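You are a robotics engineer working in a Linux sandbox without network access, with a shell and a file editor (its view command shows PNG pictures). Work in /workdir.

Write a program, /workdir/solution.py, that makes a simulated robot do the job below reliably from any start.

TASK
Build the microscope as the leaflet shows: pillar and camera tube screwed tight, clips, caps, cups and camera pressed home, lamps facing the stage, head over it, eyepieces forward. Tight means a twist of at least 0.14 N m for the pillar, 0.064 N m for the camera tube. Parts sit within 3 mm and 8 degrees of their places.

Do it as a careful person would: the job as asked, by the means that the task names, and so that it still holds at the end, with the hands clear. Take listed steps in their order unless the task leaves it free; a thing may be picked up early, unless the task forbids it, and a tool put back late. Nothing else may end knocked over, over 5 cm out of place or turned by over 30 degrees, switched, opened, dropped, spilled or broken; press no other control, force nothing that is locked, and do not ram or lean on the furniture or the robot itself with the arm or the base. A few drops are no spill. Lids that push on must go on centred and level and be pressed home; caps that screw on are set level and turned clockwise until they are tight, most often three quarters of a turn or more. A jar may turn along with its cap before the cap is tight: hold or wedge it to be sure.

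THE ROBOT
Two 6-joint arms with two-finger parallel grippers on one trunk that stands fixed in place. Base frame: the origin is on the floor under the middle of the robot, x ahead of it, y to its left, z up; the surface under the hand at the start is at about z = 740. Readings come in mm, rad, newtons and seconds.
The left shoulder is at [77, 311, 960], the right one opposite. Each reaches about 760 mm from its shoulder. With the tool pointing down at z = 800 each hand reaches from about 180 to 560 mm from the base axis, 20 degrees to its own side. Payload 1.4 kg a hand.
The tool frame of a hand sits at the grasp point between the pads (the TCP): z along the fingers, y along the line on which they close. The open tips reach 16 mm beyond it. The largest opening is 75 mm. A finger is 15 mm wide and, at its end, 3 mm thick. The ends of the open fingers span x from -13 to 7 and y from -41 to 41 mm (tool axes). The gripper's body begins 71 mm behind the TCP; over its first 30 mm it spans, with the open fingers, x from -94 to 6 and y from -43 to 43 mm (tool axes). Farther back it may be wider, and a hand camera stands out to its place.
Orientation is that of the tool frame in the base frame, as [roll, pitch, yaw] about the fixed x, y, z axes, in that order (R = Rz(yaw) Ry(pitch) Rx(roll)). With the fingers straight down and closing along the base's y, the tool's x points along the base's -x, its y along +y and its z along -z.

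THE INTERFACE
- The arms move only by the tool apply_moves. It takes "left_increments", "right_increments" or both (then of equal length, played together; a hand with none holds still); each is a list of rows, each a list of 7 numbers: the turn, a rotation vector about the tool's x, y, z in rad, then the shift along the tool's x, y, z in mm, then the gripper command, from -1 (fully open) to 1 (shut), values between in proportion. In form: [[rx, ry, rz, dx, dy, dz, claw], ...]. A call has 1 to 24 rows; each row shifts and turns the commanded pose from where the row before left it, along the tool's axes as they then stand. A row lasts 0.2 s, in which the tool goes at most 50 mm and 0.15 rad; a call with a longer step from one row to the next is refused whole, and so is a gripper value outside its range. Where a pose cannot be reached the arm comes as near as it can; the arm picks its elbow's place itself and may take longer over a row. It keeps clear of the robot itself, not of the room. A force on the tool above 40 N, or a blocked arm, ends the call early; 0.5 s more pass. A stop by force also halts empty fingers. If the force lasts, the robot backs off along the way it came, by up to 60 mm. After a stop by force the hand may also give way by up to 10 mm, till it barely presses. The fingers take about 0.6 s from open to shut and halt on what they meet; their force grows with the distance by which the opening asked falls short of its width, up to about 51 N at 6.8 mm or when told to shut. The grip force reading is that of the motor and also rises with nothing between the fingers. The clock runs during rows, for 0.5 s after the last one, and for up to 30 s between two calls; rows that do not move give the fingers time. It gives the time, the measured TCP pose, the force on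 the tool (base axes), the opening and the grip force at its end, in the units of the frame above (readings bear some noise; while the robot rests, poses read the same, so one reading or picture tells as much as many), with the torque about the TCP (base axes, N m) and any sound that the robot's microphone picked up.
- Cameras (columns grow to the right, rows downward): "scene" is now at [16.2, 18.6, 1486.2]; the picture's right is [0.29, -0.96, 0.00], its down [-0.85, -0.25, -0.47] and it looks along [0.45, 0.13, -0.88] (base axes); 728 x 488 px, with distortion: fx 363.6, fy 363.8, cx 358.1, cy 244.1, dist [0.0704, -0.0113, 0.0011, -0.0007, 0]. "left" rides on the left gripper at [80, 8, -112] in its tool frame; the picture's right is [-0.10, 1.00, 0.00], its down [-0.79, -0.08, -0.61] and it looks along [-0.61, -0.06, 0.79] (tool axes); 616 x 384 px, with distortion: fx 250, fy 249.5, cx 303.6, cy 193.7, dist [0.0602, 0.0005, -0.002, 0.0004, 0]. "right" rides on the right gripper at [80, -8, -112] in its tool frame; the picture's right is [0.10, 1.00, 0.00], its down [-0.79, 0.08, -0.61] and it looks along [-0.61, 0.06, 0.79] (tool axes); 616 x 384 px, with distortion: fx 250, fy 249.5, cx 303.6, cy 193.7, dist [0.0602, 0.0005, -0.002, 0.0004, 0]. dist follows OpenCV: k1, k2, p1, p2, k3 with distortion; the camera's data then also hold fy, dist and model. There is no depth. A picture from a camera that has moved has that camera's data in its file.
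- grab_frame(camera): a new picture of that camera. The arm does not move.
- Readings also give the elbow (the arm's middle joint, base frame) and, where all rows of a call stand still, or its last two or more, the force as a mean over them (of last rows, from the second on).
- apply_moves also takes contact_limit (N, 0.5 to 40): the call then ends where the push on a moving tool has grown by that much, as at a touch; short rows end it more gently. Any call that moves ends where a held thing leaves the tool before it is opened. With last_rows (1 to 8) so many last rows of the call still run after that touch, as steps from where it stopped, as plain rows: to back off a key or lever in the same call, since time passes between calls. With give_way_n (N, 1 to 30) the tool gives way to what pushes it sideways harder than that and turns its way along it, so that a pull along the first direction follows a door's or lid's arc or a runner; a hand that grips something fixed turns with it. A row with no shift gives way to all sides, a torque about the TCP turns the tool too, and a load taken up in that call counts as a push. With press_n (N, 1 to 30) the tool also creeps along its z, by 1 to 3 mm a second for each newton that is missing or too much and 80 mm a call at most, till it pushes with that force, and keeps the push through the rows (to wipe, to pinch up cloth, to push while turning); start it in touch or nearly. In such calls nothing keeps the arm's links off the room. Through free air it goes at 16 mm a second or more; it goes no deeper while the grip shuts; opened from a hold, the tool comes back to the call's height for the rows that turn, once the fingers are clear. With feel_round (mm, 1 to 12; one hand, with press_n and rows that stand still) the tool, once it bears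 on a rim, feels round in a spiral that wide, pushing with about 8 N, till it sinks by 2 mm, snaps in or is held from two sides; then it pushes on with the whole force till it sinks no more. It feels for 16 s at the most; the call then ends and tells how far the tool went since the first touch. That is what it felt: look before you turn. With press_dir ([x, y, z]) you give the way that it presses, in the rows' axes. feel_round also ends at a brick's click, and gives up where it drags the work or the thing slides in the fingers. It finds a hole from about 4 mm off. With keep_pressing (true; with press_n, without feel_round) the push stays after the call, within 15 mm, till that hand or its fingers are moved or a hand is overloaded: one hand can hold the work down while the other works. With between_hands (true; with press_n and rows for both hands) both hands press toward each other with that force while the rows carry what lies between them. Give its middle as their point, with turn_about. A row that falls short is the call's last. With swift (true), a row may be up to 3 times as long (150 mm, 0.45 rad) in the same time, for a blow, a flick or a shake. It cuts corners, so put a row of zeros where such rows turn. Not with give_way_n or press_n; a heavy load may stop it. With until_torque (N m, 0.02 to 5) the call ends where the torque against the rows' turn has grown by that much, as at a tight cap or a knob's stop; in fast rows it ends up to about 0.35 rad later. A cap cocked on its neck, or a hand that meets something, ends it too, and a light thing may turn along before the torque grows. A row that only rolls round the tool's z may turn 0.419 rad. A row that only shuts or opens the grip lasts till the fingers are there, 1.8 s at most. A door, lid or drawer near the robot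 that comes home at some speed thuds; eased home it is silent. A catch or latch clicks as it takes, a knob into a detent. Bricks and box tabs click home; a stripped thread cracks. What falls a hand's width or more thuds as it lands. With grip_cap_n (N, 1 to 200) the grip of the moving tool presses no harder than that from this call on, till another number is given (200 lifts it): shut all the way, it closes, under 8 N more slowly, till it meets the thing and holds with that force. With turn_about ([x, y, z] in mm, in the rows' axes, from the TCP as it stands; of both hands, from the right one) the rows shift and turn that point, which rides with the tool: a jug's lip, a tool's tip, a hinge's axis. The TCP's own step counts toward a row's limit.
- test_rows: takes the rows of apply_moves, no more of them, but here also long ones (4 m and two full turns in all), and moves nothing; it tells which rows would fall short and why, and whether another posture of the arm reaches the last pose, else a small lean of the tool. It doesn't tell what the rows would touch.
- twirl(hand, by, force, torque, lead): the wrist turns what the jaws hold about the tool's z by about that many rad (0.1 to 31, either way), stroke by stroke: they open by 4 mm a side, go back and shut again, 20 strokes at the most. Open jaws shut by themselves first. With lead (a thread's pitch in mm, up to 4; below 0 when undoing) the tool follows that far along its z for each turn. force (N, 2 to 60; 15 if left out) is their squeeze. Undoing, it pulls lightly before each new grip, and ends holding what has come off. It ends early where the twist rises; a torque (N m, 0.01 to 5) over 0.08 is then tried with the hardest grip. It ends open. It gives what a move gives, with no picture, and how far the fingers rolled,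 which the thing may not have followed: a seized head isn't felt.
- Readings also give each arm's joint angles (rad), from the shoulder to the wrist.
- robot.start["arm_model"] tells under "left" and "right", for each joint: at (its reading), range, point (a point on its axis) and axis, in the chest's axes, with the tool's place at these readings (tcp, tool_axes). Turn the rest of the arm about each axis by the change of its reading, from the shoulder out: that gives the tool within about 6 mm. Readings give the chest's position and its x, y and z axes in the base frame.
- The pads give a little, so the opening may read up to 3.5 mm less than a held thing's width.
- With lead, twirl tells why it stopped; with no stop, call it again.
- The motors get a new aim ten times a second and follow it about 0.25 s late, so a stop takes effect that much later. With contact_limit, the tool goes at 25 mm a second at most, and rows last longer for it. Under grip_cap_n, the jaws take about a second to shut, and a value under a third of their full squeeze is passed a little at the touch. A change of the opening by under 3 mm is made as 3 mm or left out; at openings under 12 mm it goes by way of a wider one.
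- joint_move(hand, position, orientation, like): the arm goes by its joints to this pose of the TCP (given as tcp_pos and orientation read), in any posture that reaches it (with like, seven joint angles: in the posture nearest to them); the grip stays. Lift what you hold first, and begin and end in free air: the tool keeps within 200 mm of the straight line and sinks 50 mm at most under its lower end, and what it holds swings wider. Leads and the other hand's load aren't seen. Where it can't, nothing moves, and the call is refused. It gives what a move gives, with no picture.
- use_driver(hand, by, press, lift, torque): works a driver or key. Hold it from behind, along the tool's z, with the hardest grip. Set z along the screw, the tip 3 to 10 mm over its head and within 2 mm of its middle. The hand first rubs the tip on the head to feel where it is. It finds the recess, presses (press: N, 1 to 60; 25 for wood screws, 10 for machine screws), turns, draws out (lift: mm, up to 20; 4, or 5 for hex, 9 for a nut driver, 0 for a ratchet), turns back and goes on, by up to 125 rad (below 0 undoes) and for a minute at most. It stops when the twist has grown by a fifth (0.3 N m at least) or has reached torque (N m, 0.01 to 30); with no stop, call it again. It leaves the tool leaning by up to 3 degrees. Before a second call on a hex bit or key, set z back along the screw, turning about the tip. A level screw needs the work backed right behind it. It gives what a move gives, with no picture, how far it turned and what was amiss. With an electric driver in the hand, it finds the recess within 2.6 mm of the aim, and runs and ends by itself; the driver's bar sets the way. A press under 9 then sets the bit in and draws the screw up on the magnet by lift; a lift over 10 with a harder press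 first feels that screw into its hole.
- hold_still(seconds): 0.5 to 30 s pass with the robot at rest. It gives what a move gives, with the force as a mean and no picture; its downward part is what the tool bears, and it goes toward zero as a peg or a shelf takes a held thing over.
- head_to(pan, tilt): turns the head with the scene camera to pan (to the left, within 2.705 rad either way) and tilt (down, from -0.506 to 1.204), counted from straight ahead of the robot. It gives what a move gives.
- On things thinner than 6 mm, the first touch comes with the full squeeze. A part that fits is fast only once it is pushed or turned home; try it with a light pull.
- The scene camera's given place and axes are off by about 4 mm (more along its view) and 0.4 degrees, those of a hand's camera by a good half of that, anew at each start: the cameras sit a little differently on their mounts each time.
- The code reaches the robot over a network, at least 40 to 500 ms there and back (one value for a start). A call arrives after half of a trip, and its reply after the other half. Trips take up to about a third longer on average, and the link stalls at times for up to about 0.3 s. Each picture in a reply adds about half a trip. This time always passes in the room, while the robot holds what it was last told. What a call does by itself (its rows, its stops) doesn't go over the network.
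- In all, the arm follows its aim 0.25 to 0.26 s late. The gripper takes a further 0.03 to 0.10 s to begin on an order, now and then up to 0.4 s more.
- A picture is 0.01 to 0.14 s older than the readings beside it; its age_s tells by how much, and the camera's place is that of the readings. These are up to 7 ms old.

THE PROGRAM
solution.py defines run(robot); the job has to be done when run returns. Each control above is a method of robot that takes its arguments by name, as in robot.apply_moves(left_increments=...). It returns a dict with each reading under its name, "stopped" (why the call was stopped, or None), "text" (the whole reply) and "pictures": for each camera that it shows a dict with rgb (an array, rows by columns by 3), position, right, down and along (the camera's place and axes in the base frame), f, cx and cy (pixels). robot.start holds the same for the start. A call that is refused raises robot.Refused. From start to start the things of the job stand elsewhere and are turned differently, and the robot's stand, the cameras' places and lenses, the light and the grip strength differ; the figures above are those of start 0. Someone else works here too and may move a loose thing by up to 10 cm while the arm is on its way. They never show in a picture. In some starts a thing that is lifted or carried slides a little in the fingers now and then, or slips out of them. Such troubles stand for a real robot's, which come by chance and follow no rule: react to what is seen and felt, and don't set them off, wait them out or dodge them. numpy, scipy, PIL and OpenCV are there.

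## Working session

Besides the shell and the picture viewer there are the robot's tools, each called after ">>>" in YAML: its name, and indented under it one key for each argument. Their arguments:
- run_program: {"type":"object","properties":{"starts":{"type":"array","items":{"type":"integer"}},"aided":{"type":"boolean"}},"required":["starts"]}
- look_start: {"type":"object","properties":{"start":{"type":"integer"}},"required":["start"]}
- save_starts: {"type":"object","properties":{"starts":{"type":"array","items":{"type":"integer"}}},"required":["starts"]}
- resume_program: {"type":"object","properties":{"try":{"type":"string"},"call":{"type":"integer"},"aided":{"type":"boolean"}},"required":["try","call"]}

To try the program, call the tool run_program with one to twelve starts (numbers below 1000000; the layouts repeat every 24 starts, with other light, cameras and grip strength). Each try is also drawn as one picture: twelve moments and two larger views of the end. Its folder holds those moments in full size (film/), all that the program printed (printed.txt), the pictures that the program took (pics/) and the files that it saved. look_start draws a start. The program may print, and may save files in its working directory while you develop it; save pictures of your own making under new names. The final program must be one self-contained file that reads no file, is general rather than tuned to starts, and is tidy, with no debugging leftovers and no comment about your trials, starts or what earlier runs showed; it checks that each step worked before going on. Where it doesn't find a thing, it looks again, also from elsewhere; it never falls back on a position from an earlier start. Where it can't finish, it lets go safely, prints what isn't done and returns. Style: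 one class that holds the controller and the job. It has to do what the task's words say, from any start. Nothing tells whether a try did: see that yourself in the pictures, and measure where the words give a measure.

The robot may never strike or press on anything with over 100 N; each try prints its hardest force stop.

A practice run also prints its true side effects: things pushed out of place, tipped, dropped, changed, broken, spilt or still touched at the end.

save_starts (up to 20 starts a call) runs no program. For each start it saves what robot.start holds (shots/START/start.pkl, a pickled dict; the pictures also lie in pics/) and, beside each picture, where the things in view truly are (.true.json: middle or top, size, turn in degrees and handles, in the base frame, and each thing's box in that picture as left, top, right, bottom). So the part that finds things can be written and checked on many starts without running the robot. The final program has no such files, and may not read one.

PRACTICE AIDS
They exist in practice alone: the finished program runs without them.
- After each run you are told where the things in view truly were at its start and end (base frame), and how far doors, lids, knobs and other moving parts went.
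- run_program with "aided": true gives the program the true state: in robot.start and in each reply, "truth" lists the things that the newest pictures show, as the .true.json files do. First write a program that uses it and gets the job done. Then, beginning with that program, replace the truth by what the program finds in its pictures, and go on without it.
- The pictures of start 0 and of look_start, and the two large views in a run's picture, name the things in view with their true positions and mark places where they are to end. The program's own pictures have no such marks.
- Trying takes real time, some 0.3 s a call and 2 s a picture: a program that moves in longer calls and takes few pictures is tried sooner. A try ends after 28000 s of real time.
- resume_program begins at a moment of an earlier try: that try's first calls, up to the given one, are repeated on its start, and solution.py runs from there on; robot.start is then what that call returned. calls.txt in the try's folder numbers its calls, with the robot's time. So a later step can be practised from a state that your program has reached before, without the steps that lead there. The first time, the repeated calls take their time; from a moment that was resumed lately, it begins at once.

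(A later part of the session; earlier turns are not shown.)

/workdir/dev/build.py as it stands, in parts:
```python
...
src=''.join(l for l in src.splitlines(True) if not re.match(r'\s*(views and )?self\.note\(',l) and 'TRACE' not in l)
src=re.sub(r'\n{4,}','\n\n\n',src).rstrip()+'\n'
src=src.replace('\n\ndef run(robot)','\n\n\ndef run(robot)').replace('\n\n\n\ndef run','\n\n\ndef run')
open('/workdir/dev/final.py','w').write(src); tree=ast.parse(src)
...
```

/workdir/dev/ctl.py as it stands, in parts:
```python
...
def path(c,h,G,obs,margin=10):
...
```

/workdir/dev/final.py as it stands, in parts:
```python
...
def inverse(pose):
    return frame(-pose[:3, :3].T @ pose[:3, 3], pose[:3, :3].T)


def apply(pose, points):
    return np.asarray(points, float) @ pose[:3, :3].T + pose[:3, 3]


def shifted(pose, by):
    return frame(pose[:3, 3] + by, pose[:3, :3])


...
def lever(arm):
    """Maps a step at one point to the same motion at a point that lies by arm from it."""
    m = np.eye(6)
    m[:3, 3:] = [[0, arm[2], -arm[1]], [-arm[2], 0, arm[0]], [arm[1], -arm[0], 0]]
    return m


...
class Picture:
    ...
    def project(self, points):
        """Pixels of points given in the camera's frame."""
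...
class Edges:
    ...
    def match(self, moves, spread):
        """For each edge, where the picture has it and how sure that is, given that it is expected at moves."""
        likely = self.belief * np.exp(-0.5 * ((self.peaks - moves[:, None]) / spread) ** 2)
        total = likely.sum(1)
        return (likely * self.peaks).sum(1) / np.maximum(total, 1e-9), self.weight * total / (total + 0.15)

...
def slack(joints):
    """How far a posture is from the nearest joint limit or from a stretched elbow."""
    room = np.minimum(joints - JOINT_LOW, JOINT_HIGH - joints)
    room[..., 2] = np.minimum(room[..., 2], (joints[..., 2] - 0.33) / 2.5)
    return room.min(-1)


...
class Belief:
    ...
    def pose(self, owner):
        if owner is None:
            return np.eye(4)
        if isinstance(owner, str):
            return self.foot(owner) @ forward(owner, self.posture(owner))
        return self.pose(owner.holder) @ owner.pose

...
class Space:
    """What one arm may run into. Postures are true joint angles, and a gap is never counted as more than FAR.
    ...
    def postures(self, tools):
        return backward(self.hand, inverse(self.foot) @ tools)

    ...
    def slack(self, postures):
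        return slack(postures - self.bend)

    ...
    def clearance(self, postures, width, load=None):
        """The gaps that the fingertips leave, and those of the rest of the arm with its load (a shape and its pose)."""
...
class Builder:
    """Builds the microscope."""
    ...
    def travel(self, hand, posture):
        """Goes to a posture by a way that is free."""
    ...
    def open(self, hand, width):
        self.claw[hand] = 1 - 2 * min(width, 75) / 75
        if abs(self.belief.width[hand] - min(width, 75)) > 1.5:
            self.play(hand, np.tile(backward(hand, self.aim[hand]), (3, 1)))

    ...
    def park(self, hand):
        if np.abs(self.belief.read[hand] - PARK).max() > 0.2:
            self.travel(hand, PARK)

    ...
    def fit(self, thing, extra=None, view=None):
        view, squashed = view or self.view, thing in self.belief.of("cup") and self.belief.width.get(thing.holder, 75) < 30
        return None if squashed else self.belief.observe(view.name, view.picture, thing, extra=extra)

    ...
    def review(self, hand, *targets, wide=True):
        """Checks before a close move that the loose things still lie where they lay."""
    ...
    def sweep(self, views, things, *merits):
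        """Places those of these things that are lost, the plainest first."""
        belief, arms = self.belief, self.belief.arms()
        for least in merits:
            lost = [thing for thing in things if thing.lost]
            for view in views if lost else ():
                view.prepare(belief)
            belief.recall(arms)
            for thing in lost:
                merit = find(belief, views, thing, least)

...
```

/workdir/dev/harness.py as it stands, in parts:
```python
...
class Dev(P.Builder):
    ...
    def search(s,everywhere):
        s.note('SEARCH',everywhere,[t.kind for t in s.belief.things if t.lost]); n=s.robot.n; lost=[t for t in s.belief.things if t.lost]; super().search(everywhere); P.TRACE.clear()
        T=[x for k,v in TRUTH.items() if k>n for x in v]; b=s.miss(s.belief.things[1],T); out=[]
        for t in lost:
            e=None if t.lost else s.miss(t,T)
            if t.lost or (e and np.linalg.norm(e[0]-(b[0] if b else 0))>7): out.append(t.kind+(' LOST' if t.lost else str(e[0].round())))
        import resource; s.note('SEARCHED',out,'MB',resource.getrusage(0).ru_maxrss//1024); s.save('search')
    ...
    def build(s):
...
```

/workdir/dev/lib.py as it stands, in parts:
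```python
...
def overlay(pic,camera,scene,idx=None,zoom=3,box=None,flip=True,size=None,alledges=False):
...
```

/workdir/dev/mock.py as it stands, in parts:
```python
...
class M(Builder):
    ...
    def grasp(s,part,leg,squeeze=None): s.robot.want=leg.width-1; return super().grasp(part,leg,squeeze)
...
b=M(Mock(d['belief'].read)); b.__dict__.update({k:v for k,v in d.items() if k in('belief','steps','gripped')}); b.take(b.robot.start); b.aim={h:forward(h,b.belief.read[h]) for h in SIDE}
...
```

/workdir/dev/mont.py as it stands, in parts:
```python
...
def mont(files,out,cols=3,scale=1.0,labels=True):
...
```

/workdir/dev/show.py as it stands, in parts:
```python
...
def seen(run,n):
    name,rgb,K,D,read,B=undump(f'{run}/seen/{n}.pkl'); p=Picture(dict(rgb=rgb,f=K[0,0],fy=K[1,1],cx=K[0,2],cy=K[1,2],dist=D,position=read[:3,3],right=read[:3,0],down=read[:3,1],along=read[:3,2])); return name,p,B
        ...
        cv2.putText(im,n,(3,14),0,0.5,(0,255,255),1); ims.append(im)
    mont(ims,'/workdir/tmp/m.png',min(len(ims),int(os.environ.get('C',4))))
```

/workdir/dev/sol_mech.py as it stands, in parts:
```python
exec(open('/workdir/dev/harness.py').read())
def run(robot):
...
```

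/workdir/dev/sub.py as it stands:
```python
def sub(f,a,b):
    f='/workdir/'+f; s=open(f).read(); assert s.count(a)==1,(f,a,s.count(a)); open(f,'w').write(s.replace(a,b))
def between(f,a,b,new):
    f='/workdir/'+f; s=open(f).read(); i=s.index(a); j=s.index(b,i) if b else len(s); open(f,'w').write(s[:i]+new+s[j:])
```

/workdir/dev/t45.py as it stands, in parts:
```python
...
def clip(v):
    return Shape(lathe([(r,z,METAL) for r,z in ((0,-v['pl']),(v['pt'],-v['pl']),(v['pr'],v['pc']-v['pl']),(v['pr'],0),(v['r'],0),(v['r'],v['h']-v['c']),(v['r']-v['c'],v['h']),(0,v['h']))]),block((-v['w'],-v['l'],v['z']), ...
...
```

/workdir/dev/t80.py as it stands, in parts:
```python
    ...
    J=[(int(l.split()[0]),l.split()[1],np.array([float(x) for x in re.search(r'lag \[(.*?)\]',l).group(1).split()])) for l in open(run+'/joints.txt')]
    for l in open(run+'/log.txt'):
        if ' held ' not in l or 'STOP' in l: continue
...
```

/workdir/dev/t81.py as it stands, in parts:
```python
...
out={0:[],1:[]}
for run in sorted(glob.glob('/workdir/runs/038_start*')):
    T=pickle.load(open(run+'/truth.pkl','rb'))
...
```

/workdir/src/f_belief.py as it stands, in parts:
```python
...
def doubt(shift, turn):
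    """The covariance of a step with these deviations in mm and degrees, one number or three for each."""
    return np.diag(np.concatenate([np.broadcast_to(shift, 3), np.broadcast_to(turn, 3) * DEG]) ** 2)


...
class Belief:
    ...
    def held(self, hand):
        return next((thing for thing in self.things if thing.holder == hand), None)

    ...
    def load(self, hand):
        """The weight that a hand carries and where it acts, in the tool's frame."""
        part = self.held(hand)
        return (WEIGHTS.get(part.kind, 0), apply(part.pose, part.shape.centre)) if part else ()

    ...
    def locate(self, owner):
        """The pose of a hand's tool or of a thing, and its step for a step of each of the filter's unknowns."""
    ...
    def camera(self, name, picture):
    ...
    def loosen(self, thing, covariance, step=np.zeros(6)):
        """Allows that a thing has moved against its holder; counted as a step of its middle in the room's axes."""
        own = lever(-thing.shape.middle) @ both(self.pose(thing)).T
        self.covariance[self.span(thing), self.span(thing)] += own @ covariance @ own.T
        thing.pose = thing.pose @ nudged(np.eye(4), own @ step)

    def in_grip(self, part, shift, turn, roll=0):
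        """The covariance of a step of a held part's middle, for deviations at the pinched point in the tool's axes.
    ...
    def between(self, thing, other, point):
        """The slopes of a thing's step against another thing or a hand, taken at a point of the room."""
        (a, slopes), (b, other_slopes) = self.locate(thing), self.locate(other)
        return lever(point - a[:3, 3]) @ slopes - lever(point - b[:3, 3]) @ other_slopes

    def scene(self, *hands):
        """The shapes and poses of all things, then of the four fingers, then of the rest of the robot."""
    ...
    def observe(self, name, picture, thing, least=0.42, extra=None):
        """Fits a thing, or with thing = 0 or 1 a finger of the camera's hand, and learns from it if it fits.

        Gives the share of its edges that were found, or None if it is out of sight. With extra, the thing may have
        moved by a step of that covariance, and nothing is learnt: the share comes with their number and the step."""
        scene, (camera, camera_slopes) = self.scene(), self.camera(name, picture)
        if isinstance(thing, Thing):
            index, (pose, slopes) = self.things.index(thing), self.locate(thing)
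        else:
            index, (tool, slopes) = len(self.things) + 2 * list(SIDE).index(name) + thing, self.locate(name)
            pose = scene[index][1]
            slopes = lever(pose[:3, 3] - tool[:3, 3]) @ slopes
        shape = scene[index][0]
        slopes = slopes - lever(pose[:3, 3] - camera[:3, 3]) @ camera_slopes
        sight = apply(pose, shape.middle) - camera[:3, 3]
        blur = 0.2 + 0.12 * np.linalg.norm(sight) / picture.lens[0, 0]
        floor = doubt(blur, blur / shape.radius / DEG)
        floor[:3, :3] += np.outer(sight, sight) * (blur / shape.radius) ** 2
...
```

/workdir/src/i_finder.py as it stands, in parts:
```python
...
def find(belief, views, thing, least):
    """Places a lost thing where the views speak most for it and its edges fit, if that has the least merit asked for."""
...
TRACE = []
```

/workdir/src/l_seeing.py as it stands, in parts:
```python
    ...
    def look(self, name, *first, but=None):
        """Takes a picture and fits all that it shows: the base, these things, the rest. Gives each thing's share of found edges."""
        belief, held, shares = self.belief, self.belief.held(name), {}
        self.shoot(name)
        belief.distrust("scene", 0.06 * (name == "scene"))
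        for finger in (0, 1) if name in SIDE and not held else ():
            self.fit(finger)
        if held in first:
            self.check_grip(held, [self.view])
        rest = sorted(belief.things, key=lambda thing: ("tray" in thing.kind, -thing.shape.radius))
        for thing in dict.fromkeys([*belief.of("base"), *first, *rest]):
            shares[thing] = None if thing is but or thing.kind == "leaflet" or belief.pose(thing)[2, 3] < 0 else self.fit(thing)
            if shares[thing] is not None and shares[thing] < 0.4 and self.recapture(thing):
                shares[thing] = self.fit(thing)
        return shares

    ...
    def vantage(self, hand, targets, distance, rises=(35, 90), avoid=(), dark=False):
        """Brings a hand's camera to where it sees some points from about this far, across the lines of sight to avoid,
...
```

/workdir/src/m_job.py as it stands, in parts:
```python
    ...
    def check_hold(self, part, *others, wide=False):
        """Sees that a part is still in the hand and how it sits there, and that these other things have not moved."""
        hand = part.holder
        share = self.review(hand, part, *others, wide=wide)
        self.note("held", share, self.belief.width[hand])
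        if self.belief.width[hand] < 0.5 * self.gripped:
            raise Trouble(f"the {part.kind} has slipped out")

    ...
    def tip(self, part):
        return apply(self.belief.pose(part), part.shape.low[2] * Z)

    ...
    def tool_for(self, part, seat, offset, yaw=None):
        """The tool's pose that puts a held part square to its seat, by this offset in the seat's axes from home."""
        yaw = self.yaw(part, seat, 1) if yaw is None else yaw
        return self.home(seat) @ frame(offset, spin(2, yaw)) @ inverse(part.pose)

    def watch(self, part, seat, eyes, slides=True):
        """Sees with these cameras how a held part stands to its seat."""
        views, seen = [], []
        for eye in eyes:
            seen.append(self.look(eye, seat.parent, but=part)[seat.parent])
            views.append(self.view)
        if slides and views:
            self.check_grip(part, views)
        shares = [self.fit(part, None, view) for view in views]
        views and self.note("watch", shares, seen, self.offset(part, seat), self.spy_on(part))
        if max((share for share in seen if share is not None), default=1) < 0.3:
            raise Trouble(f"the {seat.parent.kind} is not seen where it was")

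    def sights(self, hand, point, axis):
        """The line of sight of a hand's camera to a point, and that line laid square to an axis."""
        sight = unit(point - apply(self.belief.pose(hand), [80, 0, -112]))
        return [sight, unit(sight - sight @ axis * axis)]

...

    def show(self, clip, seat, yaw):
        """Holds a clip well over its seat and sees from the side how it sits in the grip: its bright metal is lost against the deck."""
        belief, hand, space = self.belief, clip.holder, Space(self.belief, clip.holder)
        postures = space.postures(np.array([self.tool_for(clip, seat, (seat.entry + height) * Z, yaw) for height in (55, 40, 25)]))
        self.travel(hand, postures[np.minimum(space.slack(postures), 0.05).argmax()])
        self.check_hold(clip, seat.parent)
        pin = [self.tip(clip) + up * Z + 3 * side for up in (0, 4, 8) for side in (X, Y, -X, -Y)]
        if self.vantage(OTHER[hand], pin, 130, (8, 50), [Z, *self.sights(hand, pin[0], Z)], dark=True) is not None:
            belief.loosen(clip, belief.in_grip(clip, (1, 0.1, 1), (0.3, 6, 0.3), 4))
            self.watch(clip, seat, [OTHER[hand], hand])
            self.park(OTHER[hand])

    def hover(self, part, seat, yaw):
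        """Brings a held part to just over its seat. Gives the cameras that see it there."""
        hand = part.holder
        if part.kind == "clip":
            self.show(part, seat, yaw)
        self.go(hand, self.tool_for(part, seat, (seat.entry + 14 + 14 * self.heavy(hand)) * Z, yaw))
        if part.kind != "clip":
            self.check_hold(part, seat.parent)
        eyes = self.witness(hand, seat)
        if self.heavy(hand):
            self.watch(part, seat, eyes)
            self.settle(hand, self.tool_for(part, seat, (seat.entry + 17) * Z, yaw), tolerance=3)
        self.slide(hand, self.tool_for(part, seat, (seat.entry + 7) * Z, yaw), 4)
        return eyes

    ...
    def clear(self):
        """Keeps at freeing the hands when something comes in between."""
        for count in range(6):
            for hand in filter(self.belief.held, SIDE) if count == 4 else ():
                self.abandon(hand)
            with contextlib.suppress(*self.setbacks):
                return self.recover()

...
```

```bash
cd /workdir/dev; grep -n "templates" ../src/*.py; sed -n 280,332p ../src/i_finder.py; sed -n 366,374p ../src/i_finder.py
```

```text
../src/b_shapes.py:35:        self.templates = {}
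            for fill, stencil, pose in evidence.distinct(map(evidence.coloured, climbed), count - free):
                evidence.bar(apply(pose, stencil.points[0]))
                yield fill, pose, free


def find(belief, views, thing, least):
    """Places a lost thing where the views speak most for it and its edges fit, if that has the least merit asked for."""
    evidence, start, results = Evidence(belief, views, thing.kind), belief.state(), []
    for fill, pose, free in trials(belief, evidence, 1 if least > 1 or thing.shape.radius > 60 else 2 if least > 0.9 else 5, thing.last):
        if len(results) > 8 and max(result[0] for result in results) > 1.15:
            break
        if any(0.5 * fill + 0.88 < result[0] for result in results):
            continue
        belief.restore(start)
        turn = 1.5 * evidence.cell / thing.shape.radius / DEG
        belief.place(thing, pose, doubt(3, turn + 2) if free else doubt((3, 3, 0.5), (1, 1, turn)) if thing.kind in HANDLES
                     else doubt((4, 4, 0.05), (0.02, 0.02, turn)))
        sharp = np.array([view.sharpness(apply(pose, evidence.stencils[0].points[:100])) for view in views])
        found = counted = 0
        for i in np.argsort(-sharp)[:6]:
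            if sharp[i] > 0.1 and (counted < 1.5 or found > 0.3 * counted):
                belief.recall(views[i].arms)
                share = belief.observe(views[i].name, views[i].picture, thing, least=0.3)
                found, counted = (found + sharp[i] * share, counted + sharp[i]) if share is not None else (found, counted)
        share = found / (counted + 0.05)
        TRACE.append((thing.kind, fill, share, counted, free, share + 0.5 * fill, belief.pose(thing)))
        results.append((share + 0.5 * fill, share, counted, apply(pose, thing.shape.middle), belief.state()))
    results.sort(key=lambda result: -result[0])
    merit, share, counted, _, state = results[0] if results else (0, 0, 0, None, start)
    belief.restore(state if merit > least and share > (0.45 if thing.kind == "clip" else 0.33) else start)
    belief.recall(start[3])
    thing.clues, thing.sure = [result[3] for result in results], merit > 1.1 and counted > 2.2
    for view in () if thing.lost else views:
        view.draw(thing.shape, thing.pose)
    for tray in belief.of(HOMES[thing.kind][0]) if thing.kind in HOMES and not thing.lost else ():
        if np.linalg.norm(apply(reversed_(tray), HOMES[thing.kind][1]) - thing.pose[:3, 3]) < 20:
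            belief.place(tray, reversed_(tray), doubt((2, 2, 0.05), (0.02, 0.02, 0.7)))
    return merit


def lacks(belief, name, picture, thing):
    """Whether a picture has the colours of what lies behind a thing rather than the thing's own."""
    scene, camera, index = belief.scene(), belief.camera(name, picture)[0], belief.things.index(thing)
    inside = apply(inverse(camera) @ scene[index][1], Stencil.of(thing.kind)[0].points[:100])
    pixels, (_, material, owner) = picture.project(inside), cast(scene, camera, unit(inside))
    behind = cast(scene[:index] + scene[index + 1:], camera, unit(inside))[1]
    seen = (owner == index) & picture.contains(pixels, 3) & (inside[:, 2] > 20) & (behind < HAND) & (behind != material)
    if seen.sum() < 30:
        return False
    tint = tints(picture.sample(pixels[None, seen])[0], belief.greens[name])
    own, other = (likeness(tint, *TINTS[which[seen]].swapaxes(0, 1)) for which in (material, behind))
    return np.mean(other > own + 8) > 0.6

    slopes = np.abs(uniform_filter1d(slopes, 5, axis=1))
    edges = np.clip((np.array([slopes[..., 3:7].max(-1), slopes[..., -7:-3].max(-1)]) - 0.15) / 0.6, 0, 1) - 0.2
    seen = np.array([plain[..., 5:8].all(-1), plain[..., -8:-5].all(-1)])
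    return (edges * seen).sum((0, 2)) / 4 + (edges.min(0) * seen.all(0)).sum(1) / 2


TRACE = []
```

```bash
cd /workdir/dev; python - <<'EOF'
from sub import *
sub('src/i_finder.py','''        TRACE.append((thing.kind, fill, share, counted, free, share + 0.5 * fill, belief.pose(thing)))\n''','')
sub('src/i_finder.py','''TRACE = []\n\n\n''','')
sub('dev/harness.py','; P.TRACE.clear()','')
sub('src/b_shapes.py','''        self.templates = {}\n''','')
sub('dev/build.py','''src=re.sub(r'\\n{4,}\'''','''for a,b in (('merit = find(belief, views','find(belief, views'),('share = self.review(hand, part, *others','self.review(hand, part, *others'),
  ('shares = [self.fit(part, None, view) for view in views]','for view in views:\\n            self.fit(part, None, view)'),('        leg, share = found\\n        self.grasp(part, leg, squeeze)','        self.grasp(part, found[0], squeeze)'),('    return merit\\n\\n\\ndef lacks','\\n\\ndef lacks')):
    assert a in src,a; src=src.replace(a,b)
src=re.sub(r'\\n{4,}\'''')
EOF
python build.py; tail -5 ../src/i_finder.py; SAY=TROUBLE,stroke,plan,watch timeout 560 python mock.py 036_start1 259 'Builder.blade_turn=lambda s,c: 0.0' 2>&1 | cut -c1-150 | tail -70
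```

```text
3127 lines; longest 154 False False
    edges = np.clip((np.array([slopes[..., 3:7].max(-1), slopes[..., -7:-3].max(-1)]) - 0.15) / 0.6, 0, 1) - 0.2
    seen = np.array([plain[..., 5:8].all(-1), plain[..., -8:-5].all(-1)])
    return (edges * seen).sum((0, 2)) / 4 + (edges.min(0) * seen.all(0)).sum(1) / 2


1 plan clip 5.844113870304518 [('left', np.float64(59.95973884868764))]
18 watch [0.8, 0.8] [0.8, 0.8] [-0.09 -0.   15.3 ] 
21 watch [0.8, 0.8] [0.8, 0.8] [-0.48  0.65  7.37] 
28 stroke clip left [75.  0.] 1.0 14.93076067546073 [-0.   0.   9.5]
41 plan clip 14.316873260236699 [('left', np.float64(5.0459683254727965)), ('left', np.float64(59.95973884868752))]
61 plan clip 8.333804586336155 [('left', np.float64(59.95973884868752))]
74 watch [0.8] [0.8] [-0.66  0.5  15.31] 
78 watch [0.8] [0.8] [0.16 1.24 7.58] 
82 stroke clip left [75.09  0.  ] 1.0 22.43919548049523 [-0.   0.   9.5]
94 plan lamp 5.058811143892868 [('left', np.float64(44.96087739821234))]
108 watch [0.8, 0.8] [0.8, 0.8] [-0.18 -0.1  18.16] 
111 watch [0.8, 0.8] [0.8, 0.8] [ 0.76 -0.59 10.08] 
118 stroke lamp left [74.85  0.  ] 1.0 14.927053933464913 [-0.   0.  13.5]
132 plan lamp 8.641661336519729 [('left', np.float64(79.8500871012517))]
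145 watch [0.8, 0.8] [0.8, 0.8] [-0.03  0.05 18.03] 
148 watch [0.8, 0.8] [0.8, 0.8] [ 0.39  0.63 10.65] 
157 plan pillar 0.6719501788961599 [('right', np.float64(67.4768735089827))]
171 watch [0.8, 0.8] [0.8, 0.8] [ 0.8  -1.37 15.95] 
174 watch [0.8, 0.8] [0.8, 0.8] [-0.08  0.21  9.44] 
179 stroke pillar left [-200.    0.] 0.6296296296296297 59.97688033992588 [  0.   0. 100.]
250 plan sleeve 0.9885943628315161 [('left', np.float64(59.93466920941029))]
262 watch [0.8, 0.8] [0.8, 0.8] [ -0.32  -0.32 164.79] 
265 watch [0.8, 0.8] [0.8, 0.8] [  0.72   1.5  153.49] 
277 plan arm 1.2870982579579995 [('left', np.float64(52.44534483768892))]
289 watch [0.8, 0.8] [0.8, 0.8] [ -1.29  -0.91 102.53] 
290 watch [0.8, 0.8] [0.8, 0.8] [-1.55 -1.5  93.68] 
294 watch [0.8, 0.8] [0.8, 0.8] [ 0.04  1.13 83.1 ] 
304 plan cap 1.4076700384470562 [('left', np.float64(44.92845297188554))]
317 watch [0.8, 0.8] [0.8, 0.8] [ 0.02  0.02 14.79] 
322 watch [0.8, 0.8] [0.8, 0.8] [ 0.73  1.36 -1.34] 
328 plan head 1.3816349126329084 [('right', np.float64(29.945343137307265))]
347 watch [0.8, 0.8] [0.8, 0.8] [ 4.43 -1.69 60.17] 
350 watch [0.8, 0.8] [0.8, 0.8] [ 4.02 -5.07 36.87] 
353 watch [0.8, 0.8] [0.8, 0.8] [ 2.72 -2.82 24.31] 
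361 plan tube 1.171186672022372 [('right', np.float64(67.54839352068579))]
376 watch [0.8, 0.8] [0.8, 0.8] [ 0.12 -0.2  13.15] 
379 watch [0.8, 0.8] [0.8, 0.8] [-0.43 -0.13  3.12] 
383 stroke tube left [-200.    0.] 0.6296296296296297 37.46803673603659 [ 0.  0. 17.]
443 plan camera 0.9770249925228714 [('right', np.float64(44.94532982108824))]
458 watch [0.8, 0.8] [0.8, 0.8] [ 0.67 -0.74 12.49] 
462 watch [0.8, 0.8] [0.8, 0.8] [ 0.63  0.31 -4.29] 
467 plan eyepiece 0.8046979888899375 [('right', np.float64(72.13765801848172))]
478 watch [0.8, 0.8] [0.8, 0.8] [-1.83 -1.7  27.27] 
482 watch [0.8, 0.8] [0.8, 0.8] [-0.82 -0.35 18.05] 
488 plan eyepiece 0.8539048599683001 [('right', np.float64(26.3916974607357))]
501 watch [0.8, 0.8] [0.8, 0.8] [-1.1  -2.36 26.92] 
505 watch [0.8, 0.8] [0.8, 0.8] [-0.92 -1.56 17.37] 
512 plan cup 1.1956743347880423 [('right', np.float64(61.8224715408507))]
525 watch [0.8, 0.8] [0.8, 0.8] [-1.08 -1.9  12.01] 
530 watch [0.8, 0.8] [0.8, 0.8] [-0.95 -0.15  3.51] 
534 plan cup 1.350092659808618 [('right', np.float64(26.391697460735642))]
547 watch [0.8, 0.8] [0.8, 0.8] [-1.12 -2.22 12.  ] 
551 watch [0.8, 0.8] [0.8, 0.8] [-0.96 -1.18  3.55] 
The microscope is built.
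calls 570 cpu 110.04889392852783
```

```bash
cd /workdir/dev; python - <<'EOF'
from sub import *
sub('src/f_belief.py','''or with thing = 0 or 1 a finger of the camera's hand, and''','''or a finger given by its hand and 0 or 1, and''')
sub('src/f_belief.py','''            index, (tool, slopes) = len(self.things) + 2 * list(SIDE).index(name) + thing, self.locate(name)''','''            index, (tool, slopes) = len(self.things) + 2 * list(SIDE).index(thing[0]) + thing[1], self.locate(thing[0])''')
sub('src/l_seeing.py','''            self.fit(finger)''','''            self.fit((name, finger))''')
EOF
cat > t83.py <<'EOF'
from show import *
import re
ims=[]
for r in sorted(glob.glob('/workdir/runs/038_start*')):
    for l in open(r+'/log.txt'):
        m=re.match(r'(\d+) watch \((\S+) (\S+)\) .*~(clip)?',l)
        if not m or not os.path.exists(f'{r}/seen/{m[1]}.pkl'): continue
        name,p,B=seen(r,m[1]); h=OTHER[name]; part=B.held(h)
        if part is None or part.kind!='clip': continue
        C=B.camera(name,p)[0]; out=[]; T=B.pose(h)
        for f in (0,1):
            fit=B.observe(name,p,(h,f),extra=doubt(1,0.3))
            if fit: 
                sc=B.scene(); i=len(B.things)+2*list(SIDE).index(h)+f; tip=apply(T,[0,0,10]); mid=apply(sc[i][1],sc[i][0].middle)
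                out.append('%.2f %3d %s %s'%(fit[0],fit[1],((lever(tip-mid)@fit[2])[:3]@T[:3,:3]).round(1),(np.degrees(fit[2][3:])@T[:3,:3]).round(1)))
        print(r[-3:],m[1],'d%.0f'%np.linalg.norm(C[:3,3]-T[:3,3]),((T[:3,3]-C[:3,3])@T[:3,:3]/np.linalg.norm(C[:3,3]-T[:3,3])).round(1),' | '.join(out))
        if len(ims)<8 and not (ims and last==r):
            last=r; u=p.project(apply(inverse(C),apply(T,[0,0,-10]))); rr=50*250/np.linalg.norm(C[:3,3]-T[:3,3])
            ims.append(overlay(p,C,B.scene(),range(len(B.things)+4),zoom=180/rr,box=(u[0]-rr,u[1]-rr,u[0]+rr,u[1]+rr),flip=True))
mont(ims,'/workdir/tmp/m.png',4)
EOF
python t83.py | awk 'NR%2==1' | head -40
```

```text
120 342 d168 [ 0.1 -1.   0.2] 0.46  45 [-0.3  1.3 -1.3] [-0.6 -0.8  0.3]
120 373 d168 [-0.  -0.9  0.4] 0.45  45 [-0.4  2.  -1.5] [-0.7 -0.7  0.6]
120 525 d261 [0.3 0.8 0.5] 0.65  63 [-1.2 -1.3 -0.1] [ 1.1 -1.5 -0.5]
120 549 d266 [0.3 0.8 0.5] 0.62  48 [-2.  -1.5  0.2] [ 0.8 -1.6 -0.4]
123 203 d296 [0.5 0.9 0.2] 0.63  45 [-1.5  2.1  0.7] [-0.4 -1.4 -0.2] | 0.83  56 [-1.5 -0.8 -0.9] [ 0.2 -1.  -0.1]
123 385 d166 [ 0.3  0.9 -0.1] 0.69  13 [ 0.7 -0.3 -1.7] [-0.1 -0.1  0.1] | 0.80  31 [-0.2  0.5  0.6] [-0.1 -1.2  0.3]
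123 414 d168 [ 0.3  0.9 -0.1] 0.78  15 [ 1.  -0.3 -2. ] [-0.2 -0.1  0. ] | 0.78  26 [ 0.3 -0.2  0.9] [-0.1 -1.2  0.3]
123 443 d166 [ 0.3  0.9 -0.1] 0.81  16 [ 0.8 -0.1 -1.5] [-0.2 -0.1  0. ] | 0.76  28 [-0.2  0.1  1. ] [-0.1 -1.3  0.4]
124 226 d248 [0.2 1.  0.1] 0.82  16 [ 0.6 -0.2 -2.5] [-0.1 -0.2 -0. ] | 0.64  65 [-0.7 -1.   0.4] [ 0.2 -0.4 -0.1]
124 261 d248 [0.2 1.  0. ] 0.73  29 [-0.3 -0.5 -2.2] [-0.1 -0.3  0. ] | 0.70  51 [-1.  -1.1  1.2] [ 0.2 -0.5  0. ]
124 594 d256 [0.3 0.9 0.1] 0.59  43 [-4.1  1.2 -0.8] [-0.5 -1.3 -0.2] | 0.83  29 [-0.6 -0.4  1.7] [-0.  -0.3  0. ]
124 622 d254 [0.4 0.9 0.1] 0.43  29 [-1.2 -0.  -0.1] [-0.2 -1.   0.1] | 0.75  19 [-1.3  0.   1.8] [-0.  -0.3  0.1]
126 220 d162 [ 0.3 -1.  -0.1] 0.73  16 [-0.2  0.1 -0.8] [-0.1 -0.5 -0. ] | 0.68  14 [ 0.8 -0.1 -0.5] [ 0.1 -0.1  0. ]
126 248 d165 [ 0.3 -0.9 -0.1] 0.76  41 [-0.6 -0.6  1.3] [-0.4 -1.  -0.1] | 0.79  18 [-1.3 -1.   1.4] [ 0.4 -1.3 -0. ]
126 365 d174 [-0.6  0.8 -0.1] 0.87  18 [-0.1 -0.1  0.5] [ 0.  -0.1 -0. ] | 0.48  36 [0.5 0.9 3.4] [-0.1  0.5 -0.3]
127 240 d165 [ 0.3 -1.  -0. ] 0.77  33 [ 0.1 -0.   0.8] [-0.2 -0.8 -0.1] | 0.64  15 [-1.3  0.6 -0.1] [ 0.1 -1.  -0.1]
127 355 d173 [-0.2  1.  -0. ] 0.76  14 [-1.4 -0.7  1.1] [-0.1  0.4  0. ]
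128 406 d207 [-0.1 -1.   0. ] 0.64  26 [ 0.7  0.1 -1.3] [0.  0.3 0. ]
128 625 d195 [0.1 0.9 0.5] 0.68  63 [-1.1 -3.1 -1.7] [ 0.9 -0.9 -0.6]
133 245 d149 [ 0.4  0.9 -0.3] 0.76  35 [-1.2  0.3 -0.7] [-0.2 -0.3  0.1] | 0.68  42 [-0.2  1.8 -0.1] [-0.3 -0.  -0.2]
133 274 d151 [ 0.4  0.8 -0.4] 0.81  16 [-0.5 -0.2 -0.4] [-0.2 -0.2  0.2] | 0.72  40 [0.2 2.8 0.9] [-0.1 -0.1 -0.3]
133 301 d152 [ 0.5  0.8 -0.4] 0.62  11 [-2.7  0.7  1.5] [-0.7 -1.   0.5] | 0.72  44 [-1.3  1.1  0.8] [ 0.  -0.3  0.1]
133 457 d226 [ 0.3  0.9 -0.2] 0.83  11 [ 0.4 -0.2 -0.7] [-0.1 -0.1 -0. ] | 0.81  37 [-0.5  0.7  1.4] [-0.  -0.7  0.1]
136 227 d187 [0.  0.9 0.3] 0.50  51 [ 0.1  1.2 -0.5] [ 0.5 -0.3 -0.3]
136 255 d187 [0.  0.9 0.4] 0.64  60 [-1.3 -3.4 -2. ] [ 0.9 -0.9 -0.7]
136 453 d185 [-0.5  0.9 -0.2] 0.84  15 [-1.1  0.1  0.3] [ 0.1 -0.5 -0.2] | 0.57  43 [-2.1 -0.6  1.1] [ 0.  -1.2 -0.3]
136 488 d183 [-0.4  0.9 -0.2] 0.42  37 [-1.5  0.1  0.1] [ 0.1  0.8 -0.2]
136 671 d159 [ 0.2 -1.  -0.2] 0.82  35 [-1.2 -0.3  2.7] [ 0.  -0.3 -0. ] | 0.58  15 [-0.4  0.2 -0.3] [ 0.  -0.1 -0. ]
136 700 d158 [ 0.2 -1.  -0.1] 0.84  39 [-0.9  0.2  3.2] [-0.  -0.3 -0. ] | 0.49   7 [-0.1 -0.   0.2] [-0.   0.1 -0. ]
137 507 d281 [0.1 0.9 0.4] 0.72  72 [-1.1 -1.6  0.2] [ 1.  -1.5 -0.6]
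137 535 d283 [0.1 0.9 0.5] 0.72  70 [-1.  -1.5  0.6] [ 1.  -1.3 -0.6]
137 574 d279 [0.1 0.9 0.4] 0.72  67 [-1.3 -1.   0.4] [ 1.  -1.4 -0.5]
138 233 d183 [-0.3 -0.9 -0.1] 0.58  20 [-1.5  1.3  1.2] [-0.   0.1 -0. ]
138 261 d186 [-0.3 -0.9 -0. ] 0.59  16 [-0.3  1.3  1. ] [-0.5 -1.5  0.1]
138 414 d237 [ 0.5  0.9 -0. ] 0.75  42 [-2.9  1.1 -0.8] [-0.6 -1.8  0.1] | 0.80  26 [-0.9 -0.   1.2] [-0.1 -0.3  0.1]
139 236 d176 [ 0.3 -0.9 -0.3] 0.68  28 [-0.2 -0.2  0.6] [ 0.  -0.1 -0. ] | 0.58  20 [-0.4  0.   0.1] [ 0.2 -0.5 -0.1]
139 267 d179 [ 0.3 -0.9 -0.3] 0.71  29 [-0.2 -0.   0.6] [ 0.1 -0.1 -0. ] | 0.60  18 [-0.6 -0.1  0.2] [ 0.2 -0.4 -0.1]
139 300 d182 [ 0.3 -0.9 -0.3] 0.69  29 [-0.3 -0.   1.2] [ 0.  -0.1  0. ] | 0.76  25 [-0.6  0.3  1. ] [ 0.6 -1.2 -0.2]
139 510 d175 [-0.1  1.  -0. ] 0.60  19 [-1.2 -1.2  1.5] [ 0.   0.3 -0. ]
145 197 d179 [-0.4 -0.9 -0.1] 0.66  21 [-1.2  0.5  1.3] [ 0.2  0.5 -0.1]
```

View /workdir/tmp/m.png

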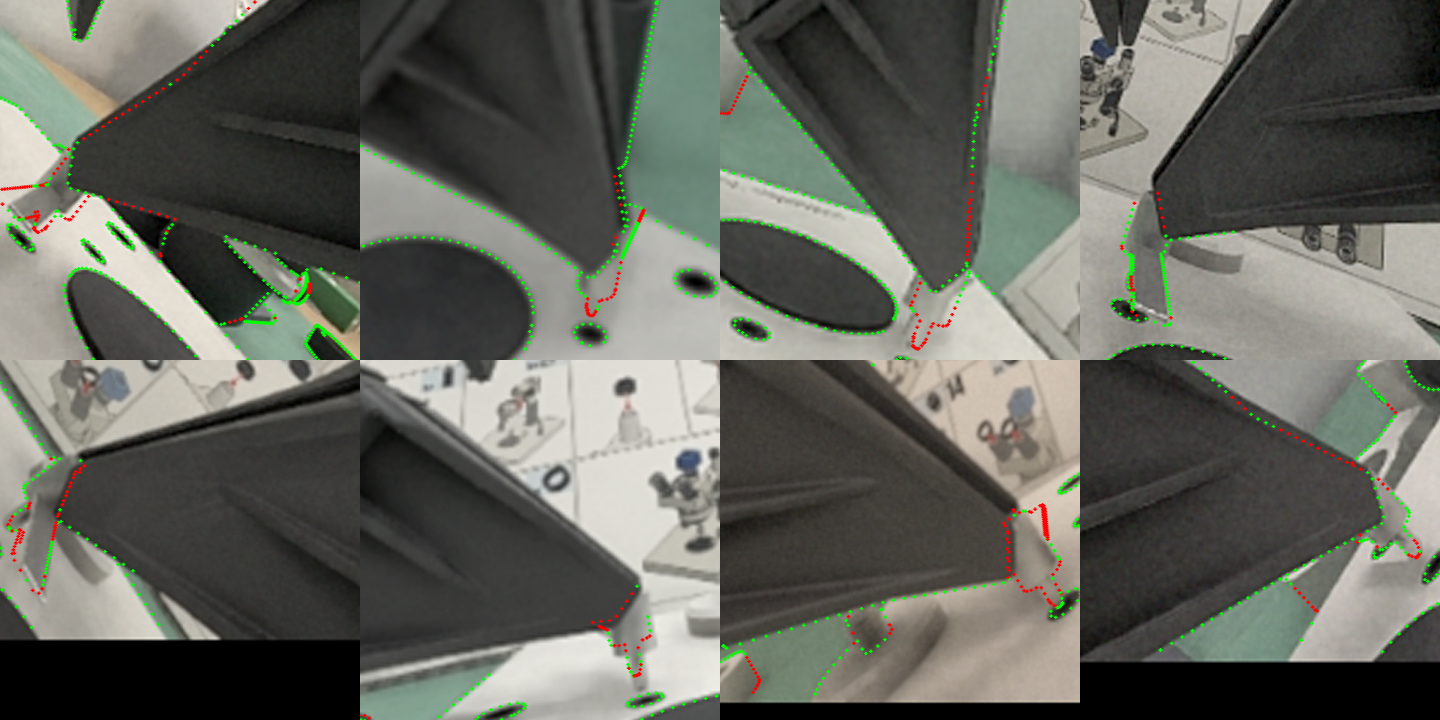

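```bash
cd /workdir/dev; python - <<'EOF'
from sub import *
sub('src/f_belief.py','''or a finger given by its hand and 0 or 1, and''','''or with thing = 0 or 1 a finger of the camera's hand, and''')
sub('src/f_belief.py','''list(SIDE).index(thing[0]) + thing[1], self.locate(thing[0])''','''list(SIDE).index(name) + thing, self.locate(name)''')
sub('src/l_seeing.py','''            self.fit((name, finger))''','''            self.fit(finger)''')
between('src/m_job.py','    def show(self, clip, seat, yaw):','    def hover(self','''    def show(self, clip, seat, yaw):
        """Sees from the side how a clip sits in the grip, well over its seat or else nearer to the other hand.
        Close to the deck, its bright metal is lost against the white."""
        belief, hand, over = self.belief, clip.holder, self.tool_for(clip, seat, (seat.entry + 55) * Z, yaw)
        for share in (0, 0.4, 0.8):
            space = Space(belief, hand)
            posture = space.postures(shifted(over, share * ([400, 0, over[2, 3] + 40] - over[:3, 3])))
            if space.slack(posture) < 0.05 or min(space.clearance(posture, belief.width[hand], self.load(hand))) < 15:
                continue
            self.travel(hand, posture)
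            pin = [self.tip(clip) + up * Z + 3 * side for up in (0, 4, 8) for side in (X, Y, -X, -Y)]
            if self.vantage(OTHER[hand], pin, 115 + 40 * share, (8, 50), [Z, *self.sights(hand, pin[0], Z)], dark=True) is not None:
                self.check_hold(clip, seat.parent)
                belief.loosen(clip, belief.in_grip(clip, (1, 0.1, 1), (0.3, 6, 0.3), 4))
                self.watch(clip, seat, [OTHER[hand], hand])
                return self.park(OTHER[hand])

''')
sub('src/m_job.py','''        if part.kind != "clip":
            self.check_hold(part, seat.parent)
        eyes''','''        self.check_hold(part, seat.parent)
        eyes''')
EOF
for r in 036_start1 036_start0 036_start13 036_start2; do n=$(grep "SAVED plate" ../runs/$r/log.txt | head -1 | cut -d' ' -f1); echo == $r $n; SAY=TROUBLE,plan,watch timeout 200 python mock.py $r $n 'Builder.blade_turn=lambda s,c: 0.0; b.steps=b.steps[2:3]; b.square_up=int; v=b.vantage
def vv(*a,**k):
    r=v(*a,**k)
    if k: print("  vantage",r if r is None else (r.round(2),round(np.linalg.norm(b.belief.pose(a[0])@[80,0,-112,1]-[*a[1][0],1]))),a[1][0].round())
    return r
b.vantage=vv' 2>&1 | cut -c1-150; done
```

```text
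== 036_start1 259
1 plan clip 5.844113870304518 [('left', np.float64(59.95973884868764))]
  vantage None [483.  61. 818.]
  vantage (array([ 0.13,  0.89, -0.44]), 156) [456.  38. 832.]
17 watch [0.8, 0.8] [0.8, 0.8] [ 20.1  -29.67  78.11] 
21 watch [0.8] [0.8] [-0.03 -0.02 15.27] 
24 watch [0.8] [0.8] [-0.41  0.65  7.37] 
41 plan clip 14.316904352030125 [('left', np.float64(5.0459683254727965)), ('left', np.float64(59.95973884868752))]
61 plan clip 8.333804722517854 [('left', np.float64(59.95973884868752))]
  vantage None [487.  18. 817.]
  vantage None [459.  13. 833.]
  vantage (array([-0.01,  0.93, -0.38]), 149) [429.   7. 849.]
76 watch [0.8, 0.8] [0.8, 0.8] [  5.35 -59.35  95.29] 
80 watch [0.8] [0.8] [ 0.64  0.47 15.93] 
83 watch [0.8] [0.8] [0.06 1.04 7.55] 
The microscope is built.
calls 103 cpu 42.834932804107666
== 036_start0 192
1 plan clip 11.585136604324292 [('left', np.float64(59.98630864137813))]
  vantage None [470. 156. 816.]
  vantage (array([-0.08,  0.97, -0.21]), 247) [448.  94. 834.]
16 watch [0.8, 0.8] [0.8, 0.8] [ 61.71 -21.6   80.25] 
19 watch [0.8] [0.8] [-0.02 -0.03 15.27] 
22 watch [0.8] [0.8] [-0.95 -0.09  6.42] 
40 plan clip 14.180377946725 [('left', np.float64(22.626520604247098)), ('left', np.float64(60.00108443260445))]
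57 plan clip 10.83114138800305 [('left', np.float64(60.00108443260445))]
  vantage (array([ 0.88, -0.29, -0.38]), 180) [470. 112. 818.]
72 watch [0.8, 0.8] [0.8, 0.8] [-0.03  0.12 64.12] 
78 watch [0.8, 0.8] [0.8, 0.8] [-0.17  0.08 15.28] 
81 watch [0.8, 0.8] [0.8, 0.8] [ 0.94 -0.3   6.45] 
The microscope is built.
calls 107 cpu 84.80914998054504
== 036_start13 281
1 plan clip 12.047264344446388 [('left', np.float64(2.4540316745270325)), ('left', np.float64(59.95899581810658))]
19 plan clip 8.707353730311638 [('left', np.float64(59.95899581810658))]
  vantage (array([ 0.55,  0.82, -0.16]), 207) [574. 175. 799.]
33 watch [0.8, 0.8] [0.8, 0.8] [-9.05  2.44 45.58] 
39 watch [0.8, 0.8] [0.8, 0.8] [-0.01  0.01 15.27] 
42 watch [0.8, 0.8] [0.8, 0.8] [-0.38 -0.74  7.21] 
62 plan clip 16.186203502228643 [('left', np.float64(32.45403167452712)), ('left', np.float64(59.95394711297262))]
81 plan clip 9.621837793052373 [('left', np.float64(59.95394711297262))]
  vantage (array([ 0.23,  0.93, -0.29]), 170) [626. 183. 819.]
94 watch [0.8, 0.8] [0.8, 0.8] [ 0.21 -0.11 64.98] 
101 watch [0.8, 0.8] [0.8, 0.8] [-0.02 -0.05 15.28] 
104 watch [0.8, 0.8] [0.8, 0.8] [-0.81 -0.65  6.91] 
The microscope is built.
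calls 129 cpu 35.421032667160034
== 036_start2 249
1 plan clip 10.422873160196433 [('right', np.float64(59.96071039323046))]
  vantage (array([ 0.7 , -0.69, -0.2 ]), 124) [482.   3. 820.]
17 watch [0.8, 0.8] [0.8, 0.8] [ 1.03  1.7  66.49] 
23 watch [0.8, 0.8] [0.8, 0.8] [-0.6   1.18 16.39] 
26 watch [0.8, 0.8] [0.8, 0.8] [-0.71  0.77  7.28] 
45 plan clip 12.710076156459513 [('left', np.float64(15.194868719172165)), ('left', np.float64(59.972751321419274))]
66 plan clip 8.233879071393464 [('left', np.float64(59.972751321419274))]
  vantage None [481. -40. 812.]
  vantage (array([ 0.13,  0.81, -0.57]), 138) [455. -23. 833.]
80 watch [0.8, 0.8] [0.8, 0.8] [-18.43 -26.41  79.27] 
85 watch [0.8, 0.8] [0.8, 0.8] [ 0.61  0.46 16.  ] 
88 watch [0.8, 0.8] [0.8, 0.8] [-1.2   0.57  7.  ] 
The microscope is built.
calls 113 cpu 60.85817074775696
```

```bash
cd /workdir/dev; python - <<'EOF'
from sub import *
sub('src/m_job.py','115 + 40 * share','135 + 25 * share')
EOF
for r in 036_start1 036_start2; do n=$(grep "SAVED plate" ../runs/$r/log.txt | head -1 | cut -d' ' -f1); echo == $r $n; SAY=TROUBLE timeout 200 python mock.py $r $n 'Builder.blade_turn=lambda s,c: 0.0; b.steps=b.steps[2:3]; b.square_up=int; v=b.vantage
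def vv(*a,**k):
    r=v(*a,**k)
    print("  vantage",k,r if r is None else (r.round(2),round(np.linalg.norm(b.belief.pose(a[0])@[80,0,-112,1]-[*a[1][0],1]))),a[1][0].round(),a[0],b.belief.read[OTHER[a[0]]].round(1))
    return r
b.vantage=vv' 2>&1 | cut -c1-150; done
```

```text
== 036_start1 259
  vantage {'dark': True} None [483.  61. 818.] right [-0.8  0.6  1.9 -0.  -0.8 -0.8]
  vantage {'dark': True} (array([ 0.13,  0.89, -0.44]), 173) [456.  38. 832.] right [-0.9  0.5  1.9  0.1 -0.9 -0.9]
  vantage {} None [487.  61. 763.] right [-0.8  0.7  1.9 -0.2 -0.9 -0.8]
Traceback (most recent call last):
  File "/workdir/dev/mock.py", line 46, in <module>
    t0=time.time(); b.work(); print('calls',b.robot.n,'cpu',time.time()-t0)
                    ~~~~~~^^
  File "/workdir/tmp/_all.py", line 3151, in work
    self.build()
    ~~~~~~~~~~^^
  File "/workdir/tmp/_all.py", line 3141, in build
    self.achieve(seat)
    ~~~~~~~~~~~~^^^^^^
  File "/workdir/tmp/_all.py", line 3101, in achieve
    return self.fill(seat)
           ~~~~~~~~~^^^^^^
  File "/workdir/tmp/_all.py", line 3081, in fill
    self.bring(min(parts, key=lambda part: len(parts) > 1 and plan(belief, part, seat_stops(belief, part, seat))[0]), seat)
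    ~~~~~~~~~~^^^^^^^^^^^^^^^^^^^^^^^^^^^^^^^^^^^^^^^^^^^^^^^^^^^^^^^^^^^^^^^^^^^^^^^^^^^^^^^^^^^^^^^^^^^^^^^^^^^^^^^^^^^^^
  File "/workdir/tmp/_all.py", line 2847, in bring
    self.finish(part, seat, self.enter(part, seat, rotvec(inverse(self.home(seat)) @ goal)[2]))
    ~~~~~~~~~~~^^^^^^^^^^^^^^^^^^^^^^^^^^^^^^^^^^^^^^^^^^^^^^^^^^^^^^^^^^^^^^^^^^^^^^^^^^^^^^^^
  File "/workdir/tmp/_all.py", line 2868, in finish
    self.confirm(part, seat, hand)
    ~~~~~~~~~~~~^^^^^^^^^^^^^^^^^^
  File "/workdir/tmp/_all.py", line 2779, in confirm
    sights.append(self.vantage(hand, apply(self.belief.pose(part), part.shape.middle), 160, (25 + 15 * slender, 70), sights))
                  ~~~~~~~~~~~~^^^^^^^^^^^^^^^^^^^^^^^^^^^^^^^^^^^^^^^^^^^^^^^^^^^^^^^^^^^^^^^^^^^^^^^^^^^^^^^^^^^^^^^^^^^^^^
  File "<string>", line 4, in vv
TypeError: Value after * must be an iterable, not numpy.float64
== 036_start2 249
  vantage {'dark': True} (array([ 0.7 , -0.69, -0.2 ]), 146) [482.   3. 820.] left [ 0.5  0.5  2.1 -0.5 -0.5 -0.3]
  vantage {} (array([ 0.54, -0.71, -0.46]), 176) [483.   3. 763.] left [ 0.5  0.7  2.1 -0.6 -0.5 -0.3]
Traceback (most recent call last):
  File "/workdir/dev/mock.py", line 46, in <module>
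    t0=time.time(); b.work(); print('calls',b.robot.n,'cpu',time.time()-t0)
                    ~~~~~~^^
  File "/workdir/tmp/_all.py", line 3151, in work
    self.build()
    ~~~~~~~~~~^^
  File "/workdir/tmp/_all.py", line 3141, in build
    self.achieve(seat)
    ~~~~~~~~~~~~^^^^^^
  File "/workdir/tmp/_all.py", line 3101, in achieve
    return self.fill(seat)
           ~~~~~~~~~^^^^^^
  File "/workdir/tmp/_all.py", line 3081, in fill
    self.bring(min(parts, key=lambda part: len(parts) > 1 and plan(belief, part, seat_stops(belief, part, seat))[0]), seat)
    ~~~~~~~~~~^^^^^^^^^^^^^^^^^^^^^^^^^^^^^^^^^^^^^^^^^^^^^^^^^^^^^^^^^^^^^^^^^^^^^^^^^^^^^^^^^^^^^^^^^^^^^^^^^^^^^^^^^^^^^
  File "/workdir/tmp/_all.py", line 2847, in bring
    self.finish(part, seat, self.enter(part, seat, rotvec(inverse(self.home(seat)) @ goal)[2]))
    ~~~~~~~~~~~^^^^^^^^^^^^^^^^^^^^^^^^^^^^^^^^^^^^^^^^^^^^^^^^^^^^^^^^^^^^^^^^^^^^^^^^^^^^^^^^
  File "/workdir/tmp/_all.py", line 2868, in finish
    self.confirm(part, seat, hand)
    ~~~~~~~~~~~~^^^^^^^^^^^^^^^^^^
  File "/workdir/tmp/_all.py", line 2779, in confirm
    sights.append(self.vantage(hand, apply(self.belief.pose(part), part.shape.middle), 160, (25 + 15 * slender, 70), sights))
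                  ~~~~~~~~~~~~^^^^^^^^^^^^^^^^^^^^^^^^^^^^^^^^^^^^^^^^^^^^^^^^^^^^^^^^^^^^^^^^^^^^^^^^^^^^^^^^^^^^^^^^^^^^^^
  File "<string>", line 4, in vv
TypeError: Value after * must be an iterable, not numpy.float64
```

```bash
cd /workdir/dev; cat > tmp_dbg.txt <<'EOF'
Builder.blade_turn=lambda s,c: 0.0; b.steps=b.steps[2:3]; b.square_up=int; v=b.vantage; rt=b.route; cl=Space.clearance
def vv(*a,**k):
    log=[]
    def r2(h,p): r=rt(h,p); log.append(('route',r is not None,p.round(2).tolist())); return r
    def c2(s,p,*x):
        r=cl(s,p,*x)
        if not log: log.append((len(p),(np.minimum(*r)>22).sum(),np.minimum(*r).max(),(r[0]>22).sum(),(r[1]>22).sum()))
        return r
    b.route=r2; Space.clearance=c2; r=v(*a,**k); Space.clearance=cl; del b.route; print(k,r,log[:7]); return r
b.vantage=vv
EOF
SAY=TROUBLE timeout 200 python mock.py 036_start1 259 "$(cat tmp_dbg.txt)" 2>&1 | cut -c1-400 | head; sed -n '/^BALLS/,/^def backward/p' ../src/e_kinematics.py | head -50; grep -n "JOINT_LOW" ../src/e_kinematics.py | head -3
```

```text
{'dark': True} None [(1143, np.int64(0), np.float64(19.75317428499332), np.int64(322), np.int64(1))]
{'dark': True} [ 0.13  0.89 -0.44] [(1165, np.int64(4), np.float64(25.721701761943663), np.int64(362), np.int64(7)), ('route', True, [0.29, 1.13, 1.0, 0.62, -1.07, 0.49]), ('route', True, [0.29, 1.13, 1.0, 0.62, -1.07, 0.49])]
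{} None [(1124, np.int64(0), np.float64(16.615859836853975), np.int64(81), np.int64(1))]
{} [ 0.71  0.16 -0.68] [(1701, np.int64(1122), np.float64(30.0), np.int64(1240), np.int64(1271)), ('route', True, [-0.67, 0.79, 1.4, 0.58, -0.52, -0.42]), ('route', True, [-0.67, 0.79, 1.4, 0.58, -0.52, -0.42])]
{'dark': True} None [(1167, np.int64(0), np.float64(17.641042432324085), np.int64(303), np.int64(0))]
{'dark': True} None [(1246, np.int64(0), np.float64(20.886391777159304), np.int64(341), np.int64(1))]
{'dark': True} [ 0.11  0.83 -0.55] [(1263, np.int64(15), np.float64(30.0), np.int64(344), np.int64(23)), ('route', True, [0.3, 0.92, 1.07, 0.89, -0.9, 0.09]), ('route', True, [0.3, 0.92, 1.07, 0.89, -0.9, 0.09])]
{} None [(1212, np.int64(0), np.float64(15.506684591830126), np.int64(73), np.int64(0))]
{} [ 0.36  0.45 -0.82] [(1428, np.int64(954), np.float64(30.0), np.int64(1054), np.int64(1072)), ('route', True, [-0.59, 0.76, 1.42, 0.86, -0.42, -1.82]), ('route', True, [-0.59, 0.76, 1.42, 0.86, -0.42, -1.82])]
The microscope is built.
BALLS = gripper_balls()
LINK_BALLS = [(1, 0.6, 42), (1, 1.0, 48), (2, 0.25, 46), (2, 0.5, 40), (2, 0.75, 38), (2, 1.0, 44), (3, 0.5, 42)]
RADII = np.concatenate([BALLS[:, 3], [r for _, _, r in LINK_BALLS], [42]])


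def balls(hand, joints, width):
    """The middles of the balls that fill the gripper and the arm, for any array of postures."""
    tool, points, axes = skeleton(hand, joints)
    inside = BALLS[:, :3] + np.asarray(width, float)[..., None, None] * BALLS[:, 4:] * Y
    links = [points[..., j, :] * (1 - f) + points[..., j + 1, :] * f for j, f, _ in LINK_BALLS]
    motor = points[..., 4, :] - 42 * axes[..., 4, :]
    return np.concatenate([spread(tool, inside), np.stack(links + [motor], -2)], -2)


5:JOINT_LOW = np.array([-2.5, -1.53, 0.28, -1.535, -1.535, -2.059])
73:    room = np.minimum(joints - JOINT_LOW, JOINT_HIGH - joints)
```

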